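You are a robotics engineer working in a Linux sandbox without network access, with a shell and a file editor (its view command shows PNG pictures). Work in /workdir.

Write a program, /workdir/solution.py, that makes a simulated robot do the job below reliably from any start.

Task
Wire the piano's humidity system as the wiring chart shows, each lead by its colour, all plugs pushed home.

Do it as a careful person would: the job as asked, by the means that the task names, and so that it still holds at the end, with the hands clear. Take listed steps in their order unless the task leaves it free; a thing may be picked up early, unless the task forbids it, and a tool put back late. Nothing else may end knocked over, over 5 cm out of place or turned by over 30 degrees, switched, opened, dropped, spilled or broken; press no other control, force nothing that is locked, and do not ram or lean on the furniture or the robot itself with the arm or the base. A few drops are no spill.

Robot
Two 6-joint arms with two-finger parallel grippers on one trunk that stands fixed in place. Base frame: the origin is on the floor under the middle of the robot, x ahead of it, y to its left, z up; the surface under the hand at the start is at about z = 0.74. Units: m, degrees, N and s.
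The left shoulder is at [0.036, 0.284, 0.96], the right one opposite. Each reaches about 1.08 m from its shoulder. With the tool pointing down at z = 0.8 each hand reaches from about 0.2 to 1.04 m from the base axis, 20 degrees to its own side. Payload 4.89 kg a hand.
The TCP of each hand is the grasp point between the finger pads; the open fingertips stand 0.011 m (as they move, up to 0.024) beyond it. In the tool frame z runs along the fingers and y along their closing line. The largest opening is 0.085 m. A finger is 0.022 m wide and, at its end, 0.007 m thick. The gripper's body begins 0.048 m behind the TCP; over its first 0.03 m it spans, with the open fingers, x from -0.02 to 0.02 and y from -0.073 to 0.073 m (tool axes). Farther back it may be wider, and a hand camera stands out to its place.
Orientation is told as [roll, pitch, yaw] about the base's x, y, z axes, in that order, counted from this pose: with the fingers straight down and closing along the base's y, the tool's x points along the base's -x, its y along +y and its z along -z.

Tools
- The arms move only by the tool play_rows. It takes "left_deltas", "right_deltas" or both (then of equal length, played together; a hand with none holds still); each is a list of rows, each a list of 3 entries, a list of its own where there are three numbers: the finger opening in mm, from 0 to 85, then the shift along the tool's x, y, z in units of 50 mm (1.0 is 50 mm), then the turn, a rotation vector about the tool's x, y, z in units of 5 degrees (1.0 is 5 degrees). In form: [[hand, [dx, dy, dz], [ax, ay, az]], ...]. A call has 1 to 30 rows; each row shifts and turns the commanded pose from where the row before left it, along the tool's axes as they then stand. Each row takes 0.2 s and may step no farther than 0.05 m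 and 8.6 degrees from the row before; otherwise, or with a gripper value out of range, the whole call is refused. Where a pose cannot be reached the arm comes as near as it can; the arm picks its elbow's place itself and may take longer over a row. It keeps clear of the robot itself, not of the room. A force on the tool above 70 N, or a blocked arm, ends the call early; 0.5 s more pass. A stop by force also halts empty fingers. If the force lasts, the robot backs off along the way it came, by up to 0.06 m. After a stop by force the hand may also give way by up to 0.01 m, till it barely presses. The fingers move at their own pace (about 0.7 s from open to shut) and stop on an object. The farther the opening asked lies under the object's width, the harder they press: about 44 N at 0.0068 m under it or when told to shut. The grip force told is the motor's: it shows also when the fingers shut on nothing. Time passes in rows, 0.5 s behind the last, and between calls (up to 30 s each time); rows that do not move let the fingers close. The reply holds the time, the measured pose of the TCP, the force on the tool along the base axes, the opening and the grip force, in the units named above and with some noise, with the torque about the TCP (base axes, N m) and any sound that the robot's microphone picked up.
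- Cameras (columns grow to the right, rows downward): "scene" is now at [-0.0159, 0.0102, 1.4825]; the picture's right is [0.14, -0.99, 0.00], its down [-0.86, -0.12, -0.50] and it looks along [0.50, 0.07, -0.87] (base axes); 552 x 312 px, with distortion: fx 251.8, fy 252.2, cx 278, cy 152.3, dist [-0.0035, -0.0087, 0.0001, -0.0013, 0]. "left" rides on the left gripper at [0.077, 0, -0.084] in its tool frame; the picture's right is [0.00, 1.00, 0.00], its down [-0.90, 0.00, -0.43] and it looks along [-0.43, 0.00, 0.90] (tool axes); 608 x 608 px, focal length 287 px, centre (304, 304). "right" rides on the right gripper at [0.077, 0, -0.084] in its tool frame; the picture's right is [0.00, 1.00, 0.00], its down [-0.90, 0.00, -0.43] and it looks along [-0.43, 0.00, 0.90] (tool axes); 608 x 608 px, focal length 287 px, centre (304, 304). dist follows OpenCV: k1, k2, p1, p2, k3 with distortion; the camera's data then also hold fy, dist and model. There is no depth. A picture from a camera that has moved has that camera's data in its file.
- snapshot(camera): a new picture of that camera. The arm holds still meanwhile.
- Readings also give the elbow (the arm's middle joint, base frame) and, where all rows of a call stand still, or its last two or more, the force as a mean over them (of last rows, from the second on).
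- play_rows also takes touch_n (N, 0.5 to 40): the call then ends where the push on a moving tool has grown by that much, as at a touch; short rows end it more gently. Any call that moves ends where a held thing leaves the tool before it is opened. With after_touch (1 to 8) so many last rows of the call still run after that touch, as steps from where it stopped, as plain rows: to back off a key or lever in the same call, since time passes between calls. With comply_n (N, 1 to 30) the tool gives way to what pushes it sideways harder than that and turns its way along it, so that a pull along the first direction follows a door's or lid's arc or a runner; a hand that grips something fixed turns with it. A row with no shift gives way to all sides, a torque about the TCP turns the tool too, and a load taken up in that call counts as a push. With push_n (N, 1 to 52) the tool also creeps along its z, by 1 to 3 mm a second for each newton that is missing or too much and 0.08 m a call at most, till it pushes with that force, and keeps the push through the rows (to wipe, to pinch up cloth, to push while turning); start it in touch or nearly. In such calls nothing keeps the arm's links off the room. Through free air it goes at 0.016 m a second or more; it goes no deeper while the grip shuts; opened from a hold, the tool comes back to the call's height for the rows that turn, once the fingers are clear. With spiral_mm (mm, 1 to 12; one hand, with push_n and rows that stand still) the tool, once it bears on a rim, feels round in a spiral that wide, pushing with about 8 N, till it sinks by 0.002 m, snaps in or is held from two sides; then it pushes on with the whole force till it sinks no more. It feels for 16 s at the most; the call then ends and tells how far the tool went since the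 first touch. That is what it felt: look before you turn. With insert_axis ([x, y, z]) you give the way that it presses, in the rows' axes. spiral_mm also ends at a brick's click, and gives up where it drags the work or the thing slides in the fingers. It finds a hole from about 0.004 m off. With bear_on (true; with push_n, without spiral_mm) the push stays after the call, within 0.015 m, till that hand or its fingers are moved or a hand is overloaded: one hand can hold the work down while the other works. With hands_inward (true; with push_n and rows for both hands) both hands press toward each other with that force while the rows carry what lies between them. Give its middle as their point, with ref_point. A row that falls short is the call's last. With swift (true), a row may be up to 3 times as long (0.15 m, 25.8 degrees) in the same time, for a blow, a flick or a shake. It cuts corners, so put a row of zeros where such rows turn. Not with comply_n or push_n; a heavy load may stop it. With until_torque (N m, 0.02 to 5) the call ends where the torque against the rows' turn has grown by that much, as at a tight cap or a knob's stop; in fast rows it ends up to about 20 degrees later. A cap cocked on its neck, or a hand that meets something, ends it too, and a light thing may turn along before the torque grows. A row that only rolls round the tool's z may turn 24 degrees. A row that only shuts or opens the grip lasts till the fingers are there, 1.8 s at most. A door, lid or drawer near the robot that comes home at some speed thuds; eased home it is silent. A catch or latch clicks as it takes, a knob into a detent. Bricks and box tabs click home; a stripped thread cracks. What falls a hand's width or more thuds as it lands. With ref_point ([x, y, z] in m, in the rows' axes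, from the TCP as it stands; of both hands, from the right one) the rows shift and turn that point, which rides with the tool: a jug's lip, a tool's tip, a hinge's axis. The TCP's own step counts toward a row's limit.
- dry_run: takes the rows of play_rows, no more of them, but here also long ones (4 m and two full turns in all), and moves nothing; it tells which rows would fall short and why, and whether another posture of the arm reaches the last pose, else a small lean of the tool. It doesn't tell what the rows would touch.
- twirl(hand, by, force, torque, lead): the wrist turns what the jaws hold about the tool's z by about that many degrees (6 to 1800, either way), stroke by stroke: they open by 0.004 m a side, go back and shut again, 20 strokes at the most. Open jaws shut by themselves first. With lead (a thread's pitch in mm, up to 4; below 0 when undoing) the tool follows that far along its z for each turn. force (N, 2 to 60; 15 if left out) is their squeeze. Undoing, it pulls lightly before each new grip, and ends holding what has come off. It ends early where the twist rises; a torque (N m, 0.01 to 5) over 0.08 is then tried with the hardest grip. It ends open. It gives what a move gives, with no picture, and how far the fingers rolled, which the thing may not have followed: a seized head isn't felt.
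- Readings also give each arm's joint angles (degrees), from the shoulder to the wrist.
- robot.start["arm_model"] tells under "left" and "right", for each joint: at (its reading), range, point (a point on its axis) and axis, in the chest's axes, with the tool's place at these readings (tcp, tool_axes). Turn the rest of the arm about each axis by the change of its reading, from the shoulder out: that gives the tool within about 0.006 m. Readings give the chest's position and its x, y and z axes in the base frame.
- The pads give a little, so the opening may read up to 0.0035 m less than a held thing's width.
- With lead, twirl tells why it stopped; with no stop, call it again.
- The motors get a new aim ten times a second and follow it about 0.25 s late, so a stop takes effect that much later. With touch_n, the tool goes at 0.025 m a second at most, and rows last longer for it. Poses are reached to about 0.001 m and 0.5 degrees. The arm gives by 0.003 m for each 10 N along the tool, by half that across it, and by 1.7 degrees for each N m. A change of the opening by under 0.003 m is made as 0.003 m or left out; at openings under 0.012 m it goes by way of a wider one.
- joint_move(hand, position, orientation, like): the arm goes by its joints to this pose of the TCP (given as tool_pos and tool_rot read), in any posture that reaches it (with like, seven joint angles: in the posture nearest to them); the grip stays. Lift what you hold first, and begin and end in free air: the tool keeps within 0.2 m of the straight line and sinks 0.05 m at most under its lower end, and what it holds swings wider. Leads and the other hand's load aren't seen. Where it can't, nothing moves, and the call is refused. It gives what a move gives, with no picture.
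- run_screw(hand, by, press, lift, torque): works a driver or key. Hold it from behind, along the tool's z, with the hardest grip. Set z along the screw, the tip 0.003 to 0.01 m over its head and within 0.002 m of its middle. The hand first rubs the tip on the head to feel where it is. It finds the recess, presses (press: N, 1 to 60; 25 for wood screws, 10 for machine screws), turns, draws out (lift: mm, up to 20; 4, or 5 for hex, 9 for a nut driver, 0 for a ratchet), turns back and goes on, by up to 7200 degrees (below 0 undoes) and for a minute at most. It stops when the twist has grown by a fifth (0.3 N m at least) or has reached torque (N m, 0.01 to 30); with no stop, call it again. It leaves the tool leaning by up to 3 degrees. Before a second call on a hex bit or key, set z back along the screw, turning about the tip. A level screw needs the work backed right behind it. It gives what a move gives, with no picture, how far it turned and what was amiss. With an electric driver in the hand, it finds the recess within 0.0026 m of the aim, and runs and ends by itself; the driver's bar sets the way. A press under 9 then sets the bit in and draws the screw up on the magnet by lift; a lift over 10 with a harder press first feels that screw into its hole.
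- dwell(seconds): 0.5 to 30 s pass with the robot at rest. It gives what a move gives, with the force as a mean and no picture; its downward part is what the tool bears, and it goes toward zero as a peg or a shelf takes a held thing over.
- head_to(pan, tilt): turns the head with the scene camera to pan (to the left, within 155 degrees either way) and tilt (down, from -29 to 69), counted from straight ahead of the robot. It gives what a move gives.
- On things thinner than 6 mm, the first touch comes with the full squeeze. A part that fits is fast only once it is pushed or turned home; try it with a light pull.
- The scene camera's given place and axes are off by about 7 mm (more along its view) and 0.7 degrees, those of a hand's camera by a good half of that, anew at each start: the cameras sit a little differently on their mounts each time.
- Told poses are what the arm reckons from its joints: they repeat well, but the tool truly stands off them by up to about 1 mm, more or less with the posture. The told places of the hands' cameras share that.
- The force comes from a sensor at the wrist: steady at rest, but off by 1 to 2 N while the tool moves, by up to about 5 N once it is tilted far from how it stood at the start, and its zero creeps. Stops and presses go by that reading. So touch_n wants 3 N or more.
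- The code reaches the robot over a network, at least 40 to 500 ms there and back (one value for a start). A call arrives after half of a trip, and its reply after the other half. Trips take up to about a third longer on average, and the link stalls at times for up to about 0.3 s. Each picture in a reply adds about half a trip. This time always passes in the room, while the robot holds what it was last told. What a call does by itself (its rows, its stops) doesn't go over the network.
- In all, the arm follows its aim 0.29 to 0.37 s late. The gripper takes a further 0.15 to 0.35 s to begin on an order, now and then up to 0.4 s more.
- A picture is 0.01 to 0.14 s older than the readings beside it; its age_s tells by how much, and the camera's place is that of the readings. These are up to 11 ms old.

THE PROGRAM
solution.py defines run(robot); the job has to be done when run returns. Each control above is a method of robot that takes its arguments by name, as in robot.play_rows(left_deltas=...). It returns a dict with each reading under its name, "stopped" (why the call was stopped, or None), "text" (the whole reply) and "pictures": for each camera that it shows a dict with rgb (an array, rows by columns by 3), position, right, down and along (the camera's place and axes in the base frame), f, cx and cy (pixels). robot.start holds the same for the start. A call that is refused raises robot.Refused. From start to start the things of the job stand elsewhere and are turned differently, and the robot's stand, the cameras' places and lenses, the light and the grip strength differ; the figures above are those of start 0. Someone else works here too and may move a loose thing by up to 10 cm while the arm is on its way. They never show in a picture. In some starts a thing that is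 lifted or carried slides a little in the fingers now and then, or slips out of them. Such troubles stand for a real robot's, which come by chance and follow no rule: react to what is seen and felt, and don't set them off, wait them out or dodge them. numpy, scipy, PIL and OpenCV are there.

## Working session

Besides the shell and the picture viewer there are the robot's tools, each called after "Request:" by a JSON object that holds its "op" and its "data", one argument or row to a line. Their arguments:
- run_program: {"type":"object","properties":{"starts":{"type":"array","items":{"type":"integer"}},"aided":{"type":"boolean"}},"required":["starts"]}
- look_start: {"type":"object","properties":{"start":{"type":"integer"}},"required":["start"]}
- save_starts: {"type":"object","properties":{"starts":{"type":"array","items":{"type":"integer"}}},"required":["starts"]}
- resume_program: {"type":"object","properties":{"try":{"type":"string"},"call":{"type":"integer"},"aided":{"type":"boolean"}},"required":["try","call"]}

Start 0 reads:
clock: 0.0
left_tool_pos: [0.5232, 0.2014, 1.0537]
left_tool_rot: [0.0, 0.0, 0.1]
left_contact_force: [0.0, 0.0, 0.0]
left_moment: [0.0, 0.0, 0.0]
left_width: 0.0851
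left_grip_force: 0.2
left_joint angles: [10.1, 1.7, 0.0, 101.5, 103.2, 90.0, 10.2]
left_elbow: [0.0711, 0.4111, 1.3852]
right_tool_pos: [0.6342, -0.401, 1.0901]
right_tool_rot: [0.0, 0.0, 0.0]
right_contact_force: [0.0, 0.0, 0.0]
right_moment: [0.0, 0.0, 0.0]
right_width: 0.0851
right_grip_force: 0.1
right_joint angles: [-11.6, 9.4, 0.0, 87.5, 96.9, 90.0, -11.6]
right_elbow: [0.1289, -0.427, 1.3791]
chest position: [-0.0002, 0.0, 0.96]
chest axes: [[1.0, 0.0, 0.0], [0.0, 1.0, 0.0], [0.0, 0.0, 1.0]]
head pan, tilt: [8.3, 59.9]
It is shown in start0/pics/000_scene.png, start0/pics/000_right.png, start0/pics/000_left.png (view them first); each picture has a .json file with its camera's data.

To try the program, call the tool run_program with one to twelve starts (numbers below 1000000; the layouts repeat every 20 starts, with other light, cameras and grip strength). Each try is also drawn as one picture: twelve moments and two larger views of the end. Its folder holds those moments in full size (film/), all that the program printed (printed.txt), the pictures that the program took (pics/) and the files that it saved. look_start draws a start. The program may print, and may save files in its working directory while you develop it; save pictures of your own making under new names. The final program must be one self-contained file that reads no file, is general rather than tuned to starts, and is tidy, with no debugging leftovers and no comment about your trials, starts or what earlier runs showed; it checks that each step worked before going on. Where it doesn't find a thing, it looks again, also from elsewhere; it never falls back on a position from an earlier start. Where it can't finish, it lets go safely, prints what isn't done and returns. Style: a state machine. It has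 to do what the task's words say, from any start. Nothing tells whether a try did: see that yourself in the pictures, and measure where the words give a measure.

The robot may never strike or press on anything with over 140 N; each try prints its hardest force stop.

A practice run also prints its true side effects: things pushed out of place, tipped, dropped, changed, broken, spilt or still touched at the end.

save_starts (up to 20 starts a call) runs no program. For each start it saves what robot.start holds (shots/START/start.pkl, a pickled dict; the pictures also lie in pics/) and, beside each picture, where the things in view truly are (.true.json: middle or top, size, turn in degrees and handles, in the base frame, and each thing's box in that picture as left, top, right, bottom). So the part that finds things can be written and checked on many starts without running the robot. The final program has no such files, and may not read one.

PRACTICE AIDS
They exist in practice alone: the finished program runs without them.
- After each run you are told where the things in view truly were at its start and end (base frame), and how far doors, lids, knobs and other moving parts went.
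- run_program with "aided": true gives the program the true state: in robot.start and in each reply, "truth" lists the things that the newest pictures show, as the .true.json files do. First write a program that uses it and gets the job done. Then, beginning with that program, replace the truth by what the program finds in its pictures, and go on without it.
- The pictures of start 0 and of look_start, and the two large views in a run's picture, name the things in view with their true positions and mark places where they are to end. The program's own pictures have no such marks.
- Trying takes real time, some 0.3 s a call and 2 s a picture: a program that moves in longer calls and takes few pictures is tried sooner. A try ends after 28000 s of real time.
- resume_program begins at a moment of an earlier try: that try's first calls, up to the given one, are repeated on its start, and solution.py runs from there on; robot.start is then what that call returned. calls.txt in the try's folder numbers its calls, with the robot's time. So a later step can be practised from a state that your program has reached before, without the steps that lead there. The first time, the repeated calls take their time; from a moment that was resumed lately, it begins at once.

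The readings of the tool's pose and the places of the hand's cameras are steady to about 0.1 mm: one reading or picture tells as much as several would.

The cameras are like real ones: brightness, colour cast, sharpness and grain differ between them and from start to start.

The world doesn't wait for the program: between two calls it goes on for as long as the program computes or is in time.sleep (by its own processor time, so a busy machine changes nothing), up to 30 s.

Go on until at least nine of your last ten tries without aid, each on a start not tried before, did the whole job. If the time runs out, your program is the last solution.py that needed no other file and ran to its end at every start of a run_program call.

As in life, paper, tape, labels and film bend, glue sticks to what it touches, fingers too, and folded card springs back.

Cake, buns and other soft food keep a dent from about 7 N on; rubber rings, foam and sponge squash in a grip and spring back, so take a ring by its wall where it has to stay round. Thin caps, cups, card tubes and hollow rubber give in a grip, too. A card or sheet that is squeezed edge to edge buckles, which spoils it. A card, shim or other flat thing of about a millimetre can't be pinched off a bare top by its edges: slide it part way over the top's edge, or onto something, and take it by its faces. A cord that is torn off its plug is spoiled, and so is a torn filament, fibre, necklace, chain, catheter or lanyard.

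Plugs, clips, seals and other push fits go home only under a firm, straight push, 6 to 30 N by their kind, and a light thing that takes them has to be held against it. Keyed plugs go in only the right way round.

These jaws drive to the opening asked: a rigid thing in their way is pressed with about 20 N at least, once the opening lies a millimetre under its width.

```bash
cd /workdir; ls -laR . | head -50; cat start0/pics/*.json; nproc; free -g; python3 -V; pip list 2>/dev/null
```

```text
.:
total 16
drwxr-xr-x  4 agent agent 4096 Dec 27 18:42 .
drwxr-xr-x 22 root  root  4096 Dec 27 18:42 ..
drwxr-xr-x  2 agent agent 4096 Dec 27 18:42 pics
drwxr-xr-x  3 agent agent 4096 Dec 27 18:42 start0

./pics:
total 8
drwxr-xr-x 2 agent agent 4096 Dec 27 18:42 .
drwxr-xr-x 4 agent agent 4096 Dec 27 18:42 ..

./start0:
total 12
drwxr-xr-x 3 agent agent 4096 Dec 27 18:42 .
drwxr-xr-x 4 agent agent 4096 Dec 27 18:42 ..
drwxr-xr-x 2 agent agent 4096 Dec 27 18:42 pics

./start0/pics:
total 1316
drwxr-xr-x 2 agent agent   4096 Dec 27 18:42 .
drwxr-xr-x 3 agent agent   4096 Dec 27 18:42 ..
-rw-r--r-- 1 agent agent    196 Jan  1  1970 000_left.json
-rw-r--r-- 1 agent agent 495671 Jan  1  1970 000_left.png
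-rw-r--r-- 1 agent agent    193 Jan  1  1970 000_right.json
-rw-r--r-- 1 agent agent 545732 Jan  1  1970 000_right.png
-rw-r--r-- 1 agent agent    278 Jan  1  1970 000_scene.json
-rw-r--r-- 1 agent agent 276776 Jan  1  1970 000_scene.png
{"position": [0.4474, 0.2012, 1.1385], "right": [0.0001, 1.0, -0.0009], "down": [0.9022, 0.0003, 0.4312], "along": [0.4312, -0.0009, -0.9022], "f": 287.0, "cx": 304.0, "cy": 304.0, "age_s": 0.029}{"position": [0.558, -0.402, 1.1746], "right": [0.0016, 1.0, -0.001], "down": [0.902, -0.0009, 0.4318], "along": [0.4318, -0.0015, -0.902], "f": 287.0, "cx": 304.0, "cy": 304.0, "age_s": 0.021}{"position": [-0.0159, 0.0102, 1.4825], "right": [0.1439, -0.9896, 0.0], "down": [-0.8564, -0.1246, -0.501], "along": [0.4958, 0.0721, -0.8654], "f": 251.8, "cx": 278.0, "cy": 152.3, "fy": 252.2, "dist": [-0.0035, -0.0087, 0.0001, -0.0013, 0], "model": "radial", "age_s": 0.045}2
               total        used        free      shared  buff/cache   available
Mem:               3           0           3           0           0           3
Swap:              0           0           0
Python 3.13.15
```

View /workdir/start0/pics/000_scene.png

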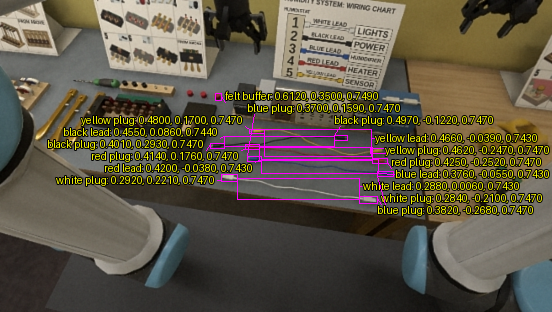

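View /workdir/start0/pics/000_left.png

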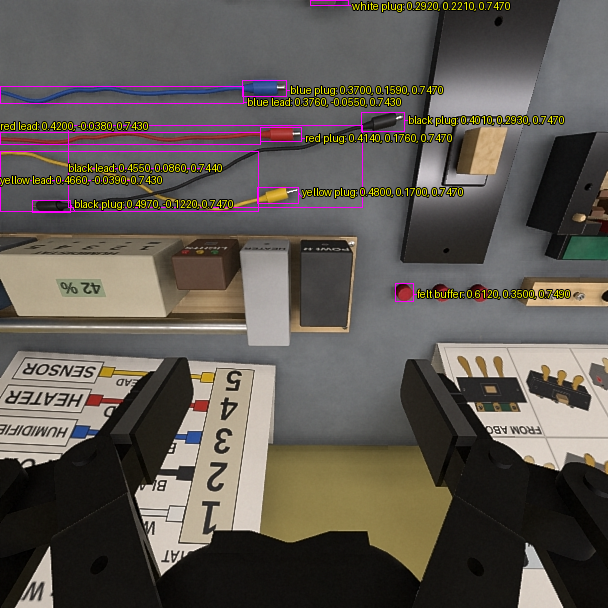

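View /workdir/start0/pics/000_right.png

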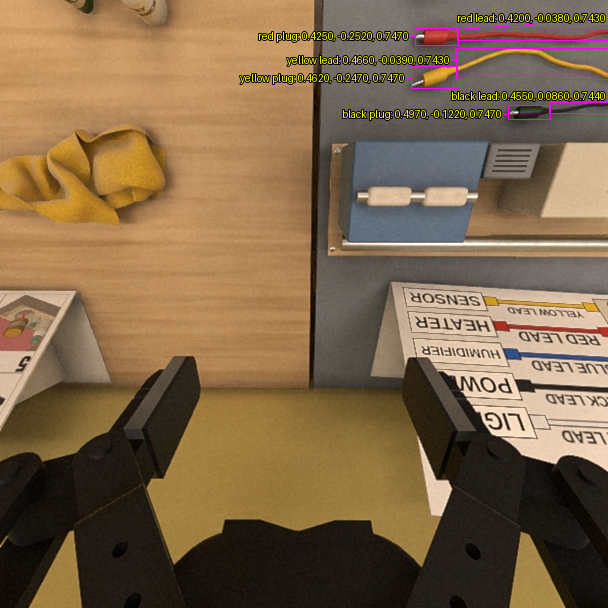

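Request:
{"op": "save_starts", "data": {
  "starts": [0,1,2,3,4,5,6,7,8,9,10,11,12,13,14,15,16,17,18,19]
}}

```text
shots/0: start.pkl, pics/000_scene.true.json, pics/000_right.true.json, pics/000_left.true.json
shots/1: start.pkl, pics/000_scene.true.json, pics/000_right.true.json, pics/000_left.true.json
shots/2: start.pkl, pics/000_scene.true.json, pics/000_right.true.json, pics/000_left.true.json
shots/3: start.pkl, pics/000_scene.true.json, pics/000_right.true.json, pics/000_left.true.json
shots/4: start.pkl, pics/000_scene.true.json, pics/000_right.true.json, pics/000_left.true.json
shots/5: start.pkl, pics/000_scene.true.json, pics/000_right.true.json, pics/000_left.true.json
shots/6: start.pkl, pics/000_scene.true.json, pics/000_right.true.json, pics/000_left.true.json
shots/7: start.pkl, pics/000_scene.true.json, pics/000_right.true.json, pics/000_left.true.json
shots/8: start.pkl, pics/000_scene.true.json, pics/000_right.true.json, pics/000_left.true.json
shots/9: start.pkl, pics/000_scene.true.json, pics/000_right.true.json, pics/000_left.true.json
shots/10: start.pkl, pics/000_scene.true.json, pics/000_right.true.json, pics/000_left.true.json
shots/11: start.pkl, pics/000_scene.true.json, pics/000_right.true.json, pics/000_left.true.json
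shots/12: start.pkl, pics/000_scene.true.json, pics/000_right.true.json, pics/000_left.true.json
shots/13: start.pkl, pics/000_scene.true.json, pics/000_right.true.json, pics/000_left.true.json
shots/14: start.pkl, pics/000_scene.true.json, pics/000_right.true.json, pics/000_left.true.json
shots/15: start.pkl, pics/000_scene.true.json, pics/000_right.true.json, pics/000_left.true.json
shots/16: start.pkl, pics/000_scene.true.json, pics/000_right.true.json, pics/000_left.true.json
shots/17: start.pkl, pics/000_scene.true.json, pics/000_right.true.json, pics/000_left.true.json
shots/18: start.pkl, pics/000_scene.true.json, pics/000_right.true.json, pics/000_left.true.json
shots/19: start.pkl, pics/000_scene.true.json, pics/000_right.true.json, pics/000_left.true.json
```

Request:
{"op": "look_start", "data": {
  "start": 1
}}

```text
clock: 0.0
left_tool_pos: [0.5636, 0.3653, 1.1081]
left_tool_rot: [0.0, 0.0, 0.0]
left_contact_force: [0.0, 0.0, 0.0]
left_moment: [0.0, 0.0, 0.0]
left_width: 0.0851
left_grip_force: 0.0
left_joint angles: [-9.2, -0.3, 0.0, 95.4, 95.1, 90.0, -9.2]
left_elbow: [0.0589, 0.4132, 1.3849]
right_tool_pos: [0.4709, -0.0573, 1.1104]
right_tool_rot: [0.0, 0.0, 0.0]
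right_contact_force: [0.0, 0.0, 0.0]
right_moment: [0.0, 0.0, 0.0]
right_width: 0.0851
right_grip_force: 0.1
right_joint angles: [27.3, 5.5, 0.0, 89.0, 94.5, 90.0, 27.3]
right_elbow: [0.0931, -0.395, 1.3828]
chest position: [-0.0001, -0.0002, 0.96]
chest axes: [[1.0, 0.0, 0.0], [0.0, 1.0, 0.0], [0.0, 0.0, 1.0]]
head pan, tilt: [3.7, 52.9]
pictures: runs/002_start1/pics/000_scene.png, runs/002_start1/pics/000_right.png, runs/002_start1/pics/000_left.png
```

```bash
cd /workdir; ls -R shots/0 runs; cat shots/0/pics/000_scene.true.json; python3 -c "
import pickle
d=pickle.load(open('shots/0/start.pkl','rb'))
for k,v in d.items():
    if k=='pictures':
        for c,p in v.items(): print(c,{a:(b if a!='rgb' else b.shape) for a,b in p.items()})
    else: print(k,repr(v))
"; python3 -c "import cv2,scipy,numpy,PIL;print(cv2.__version__,scipy.__version__,numpy.__version__,PIL.__version__)"; python3 -c "import mujoco" ; python3 -c "import torch"; python3 -c "import sklearn"; python3 -c "import matplotlib"; fc-list | head; which gcc
```

```text
runs:
002_start1

runs/002_start1:
pics

runs/002_start1/pics:
000_left.json
000_left.png
000_right.json
000_right.png
000_scene.json
000_scene.png

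shots/0:
pics
start.pkl

shots/0/pics:
000_left.json
000_left.png
000_left.true.json
000_right.json
000_right.png
000_right.true.json
000_scene.json
000_scene.png
000_scene.true.json
{"time_s": 0.0, "things": [{"name": "black lead", "centre": [0.455, 0.086, 0.744], "corners": [[0.406, 0.271, 0.747], [0.496, -0.1, 0.747], [0.496, -0.1, 0.747], [0.406, 0.271, 0.747]], "top_z": 0.747, "box": [224, 136, 334, 146]}, {"name": "black plug", "centre": [0.401, 0.293, 0.747], "size": [0.014, 0.014, 0.048], "yaw": 13.0, "tilt": 90, "foot_top_z": [0.739, 0.755], "box": [210, 143, 224, 148]}, {"name": "black plug", "centre": [0.497, -0.122, 0.747], "size": [0.014, 0.014, 0.048], "yaw": -177.0, "tilt": 90, "foot_top_z": [0.739, 0.755], "box": [334, 135, 347, 140]}, {"name": "red lead", "centre": [0.42, -0.038, 0.743], "corners": [[0.415, 0.154, 0.747], [0.425, -0.23, 0.747], [0.425, -0.23, 0.747], [0.415, 0.154, 0.747]], "top_z": 0.747, "box": [259, 147, 372, 160]}, {"name": "red plug", "centre": [0.414, 0.176, 0.747], "size": [0.014, 0.014, 0.048], "yaw": 1.0, "tilt": 90, "foot_top_z": [0.74, 0.754], "box": [245, 144, 259, 149]}, {"name": "red plug", "centre": [0.425, -0.252, 0.747], "size": [0.014, 0.014, 0.048], "yaw": -178.0, "tilt": 90, "foot_top_z": [0.74, 0.754], "box": [372, 158, 387, 163]}, {"name": "white lead", "centre": [0.288, 0.006, 0.743], "corners": [[0.291, 0.198, 0.747], [0.284, -0.186, 0.747], [0.284, -0.186, 0.747], [0.291, 0.198, 0.747]], "top_z": 0.747, "box": [237, 178, 359, 199]}, {"name": "white plug", "centre": [0.292, 0.221, 0.747], "size": [0.016, 0.014, 0.051], "yaw": -1.0, "tilt": 90, "foot_top_z": [0.74, 0.754], "box": [221, 174, 237, 181]}, {"name": "white plug", "centre": [0.284, -0.21, 0.747], "size": [0.016, 0.014, 0.051], "yaw": 179.0, "tilt": 90, "foot_top_z":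 [0.74, 0.754], "box": [359, 196, 377, 203]}, {"name": "yellow lead", "centre": [0.466, -0.039, 0.743], "corners": [[0.455, -0.225, 0.747], [0.455, -0.225, 0.747], [0.486, 0.147, 0.747], [0.486, 0.147, 0.747]], "top_z": 0.747, "box": [264, 129, 371, 156]}, {"name": "yellow plug", "centre": [0.48, 0.17, 0.747], "size": [0.014, 0.014, 0.052], "yaw": 14.0, "tilt": 90, "foot_top_z": [0.74, 0.754], "box": [249, 129, 264, 133]}, {"name": "yellow plug", "centre": [0.462, -0.247, 0.747], "size": [0.014, 0.014, 0.052], "yaw": -162.0, "tilt": 90, "foot_top_z": [0.74, 0.754], "box": [370, 148, 385, 153]}, {"name": "blue lead", "centre": [0.376, -0.055, 0.743], "corners": [[0.371, 0.137, 0.747], [0.382, -0.247, 0.747], [0.382, -0.247, 0.747], [0.371, 0.137, 0.747]], "top_z": 0.747, "box": [261, 159, 378, 173]}, {"name": "blue plug", "centre": [0.37, 0.159, 0.747], "size": [0.014, 0.014, 0.048], "yaw": 2.0, "tilt": 90, "foot_top_z": [0.74, 0.754], "box": [247, 156, 261, 161]}, {"name": "blue plug", "centre": [0.382, -0.268, 0.747], "size": [0.014, 0.014, 0.048], "yaw": -178.0, "tilt": 90, "foot_top_z": [0.74, 0.754], "box": [377, 171, 393, 176]}, {"name": "felt buffer", "centre": [0.612, 0.35, 0.749], "size": [0.022, 0.022, 0.018], "yaw": -90.0, "tilt": 0, "foot_top_z": [0.74, 0.758], "box": [215, 93, 221, 100]}]}stopped None
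text 'clock: 0.0\nleft_tool_pos: [0.5232, 0.2014, 1.0537]\nleft_tool_rot: [0.0, 0.0, 0.1]\nleft_contact_force: [0.0, 0.0, 0.0]\nleft_moment: [0.0, 0.0, 0.0]\nleft_width: 0.0851\nleft_grip_force: 0.2\nleft_joint angles: [10.1, 1.7, 0.0, 101.5, 103.2, 90.0, 10.2]\nleft_elbow: [0.0711, 0.4111, 1.3852]\nright_tool_pos: [0.6342, -0.401, 1.0901]\nright_tool_rot: [0.0, 0.0, 0.0]\nright_contact_force: [0.0, 0.0, 0.0]\nright_moment: [0.0, 0.0, 0.0]\nright_width: 0.0851\nright_grip_force: 0.1\nright_joint angles: [-11.6, 9.4, 0.0, 87.5, 96.9, 90.0, -11.6]\nright_elbow: [0.1289, -0.427, 1.3791]\nchest position: [-0.0002, 0.0, 0.96]\nchest axes: [[1.0, 0.0, 0.0], [0.0, 1.0, 0.0], [0.0, 0.0, 1.0]]\nhead pan, tilt: [8.3, 59.9]'
clock 0.0
left_tool_pos [0.5232, 0.2014, 1.0537]
left_tool_rot [0.0, 0.0, 0.1]
left_contact_force [0.0, 0.0, 0.0]
left_moment [0.0, 0.0, 0.0]
left_width 0.0851
left_grip_force 0.2
left_joint angles [10.1, 1.7, 0.0, 101.5, 103.2, 90.0, 10.2]
left_elbow [0.0711, 0.4111, 1.3852]
right_tool_pos [0.6342, -0.401, 1.0901]
right_tool_rot [0.0, 0.0, 0.0]
right_contact_force [0.0, 0.0, 0.0]
right_moment [0.0, 0.0, 0.0]
right_width 0.0851
right_grip_force 0.1
right_joint angles [-11.6, 9.4, 0.0, 87.5, 96.9, 90.0, -11.6]
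right_elbow [0.1289, -0.427, 1.3791]
chest position [-0.0002, 0.0, 0.96]
chest axes [[1.0, 0.0, 0.0], [0.0, 1.0, 0.0], [0.0, 0.0, 1.0]]
head pan, tilt [8.3, 59.9]
scene {'position': array([-0.0159,  0.0102,  1.4825]), 'right': array([ 0.1439, -0.9896,  0.    ]), 'down': array([-0.8564, -0.1246, -0.501 ]), 'along': array([ 0.4958,  0.0721, -0.8654]), 'f': 251.8, 'cx': 278.0, 'cy': 152.3, 'fy': 252.2, 'dist': array([-0.0035, -0.0087,  0.0001, -0.0013,  0.    ]), 'model': 'radial', 'age_s': 0.045, 'rgb': (312, 552, 3)}
right {'position': array([ 0.558 , -0.402 ,  1.1746]), 'right': array([ 0.0016,  1.    , -0.001 ]), 'down': array([ 9.020e-01, -9.000e-04,  4.318e-01]), 'along': array([ 0.4318, -0.0015, -0.902 ]), 'f': 287.0, 'cx': 304.0, 'cy': 304.0, 'age_s': 0.021, 'rgb': (608, 608, 3)}
left {'position': array([0.4474, 0.2012, 1.1385]), 'right': array([ 1.e-04,  1.e+00, -9.e-04]), 'down': array([9.022e-01, 3.000e-04, 4.312e-01]), 'along': array([ 4.312e-01, -9.000e-04, -9.022e-01]), 'f': 287.0, 'cx': 304.0, 'cy': 304.0, 'age_s': 0.029, 'rgb': (608, 608, 3)}
arm_model {'left': {'at': [10.09, 1.69, 0.0, 101.47, 103.18, 90.01, 10.18], 'range': [[-170.0, 170.0], [-95.0, 112.0], [0.0, 0.0], [2.0, 164.0], [-66.0, 273.0], [-170.0, 170.0], [-175.0, 175.0]], 'point': [[0.06, 0.42, 0.0], [0.0358, 0.2841, 0.0], [0.0358, 0.2841, 0.0], [0.0711, 0.4109, 0.4248], [0.4469, 0.344, 0.3356], [0.4246, 0.219, 0.3356], [0.5231, 0.2015, 0.2356]], 'axis': [[0.0, 0.0, -1.0], [0.1753, 0.9845, 0.0], [0.0, 0.0, 0.0], [0.1753, 0.9845, 0.0], [-0.1753, -0.9845, 0.0], [0.9845, -0.1753, 0.0004], [-0.0004, 0.0, 1.0]], 'slides': [False, False, False, False, False, False, False], 'tcp': [0.5232, 0.2015, 0.0936], 'tool_axes': [[-1.0, -0.0014, -0.0004], [-0.0014, 1.0, 0.0], [0.0004, 0.0, -1.0]]}, 'right': {'at':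 [-11.58, 9.39, 0.0, 87.52, 96.95, 90.0, -11.56], 'range': [[-170.0, 170.0], [-95.0, 112.0], [0.0, 0.0], [2.0, 164.0], [-66.0, 273.0], [-170.0, 170.0], [-175.0, 175.0]], 'point': [[0.06, -0.42, 0.0], [0.0877, -0.2848, 0.0], [0.0877, -0.2848, 0.0], [0.1293, -0.4271, 0.4193], [0.5106, -0.5051, 0.3722], [0.536, -0.3807, 0.3722], [0.6341, -0.4008, 0.2722]], 'axis': [[0.0, 0.0, 1.0], [0.2007, 0.9797, 0.0], [0.0, 0.0, 0.0], [0.2007, 0.9797, 0.0], [-0.2007, -0.9797, 0.0], [-0.9797, 0.2007, -0.0007], [0.0007, -0.0001, -1.0]], 'slides': [False, False, False, False, False, False, False], 'tcp': [0.6342, -0.4008, 0.1302], 'tool_axes': [[-1.0, 0.0002, -0.0007], [0.0002, 1.0, -0.0001], [0.0007, -0.0001, -1.0]]}}
4.12.0 1.16.1 2.3.5 12.3.0Traceback (most recent call last):
  File "<string>", line 1, in <module>
    import torch
ModuleNotFoundError: No module named 'torch'
Traceback (most recent call last):
  File "<string>", line 1, in <module>
    import sklearn
ModuleNotFoundError: No module named 'sklearn'
Traceback (most recent call last):
  File "<string>", line 1, in <module>
    import matplotlib
ModuleNotFoundError: No module named 'matplotlib'
bash: fc-list: command not found
which: no gcc in (/usr/local/sbin:/usr/local/bin:/usr/sbin:/usr/bin:/sbin:/bin)
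```

```bash
cd /workdir; mkdir -p dev v; python3 -c "
from PIL import Image
import pickle
for g in range(4):
    M=Image.new('RGB',(1104*2,624*3))
    for i in range(5):
        d=pickle.load(open(f'shots/{g*5+i}/start.pkl','rb'))
        im=Image.fromarray(d['pictures']['scene']['rgb']).resize((1104,624),Image.LANCZOS)
        M.paste(im,((i%2)*1104,(i//2)*624))
    M.save(f'v/scene{g}.png')
"
```

```text
(no output)
```

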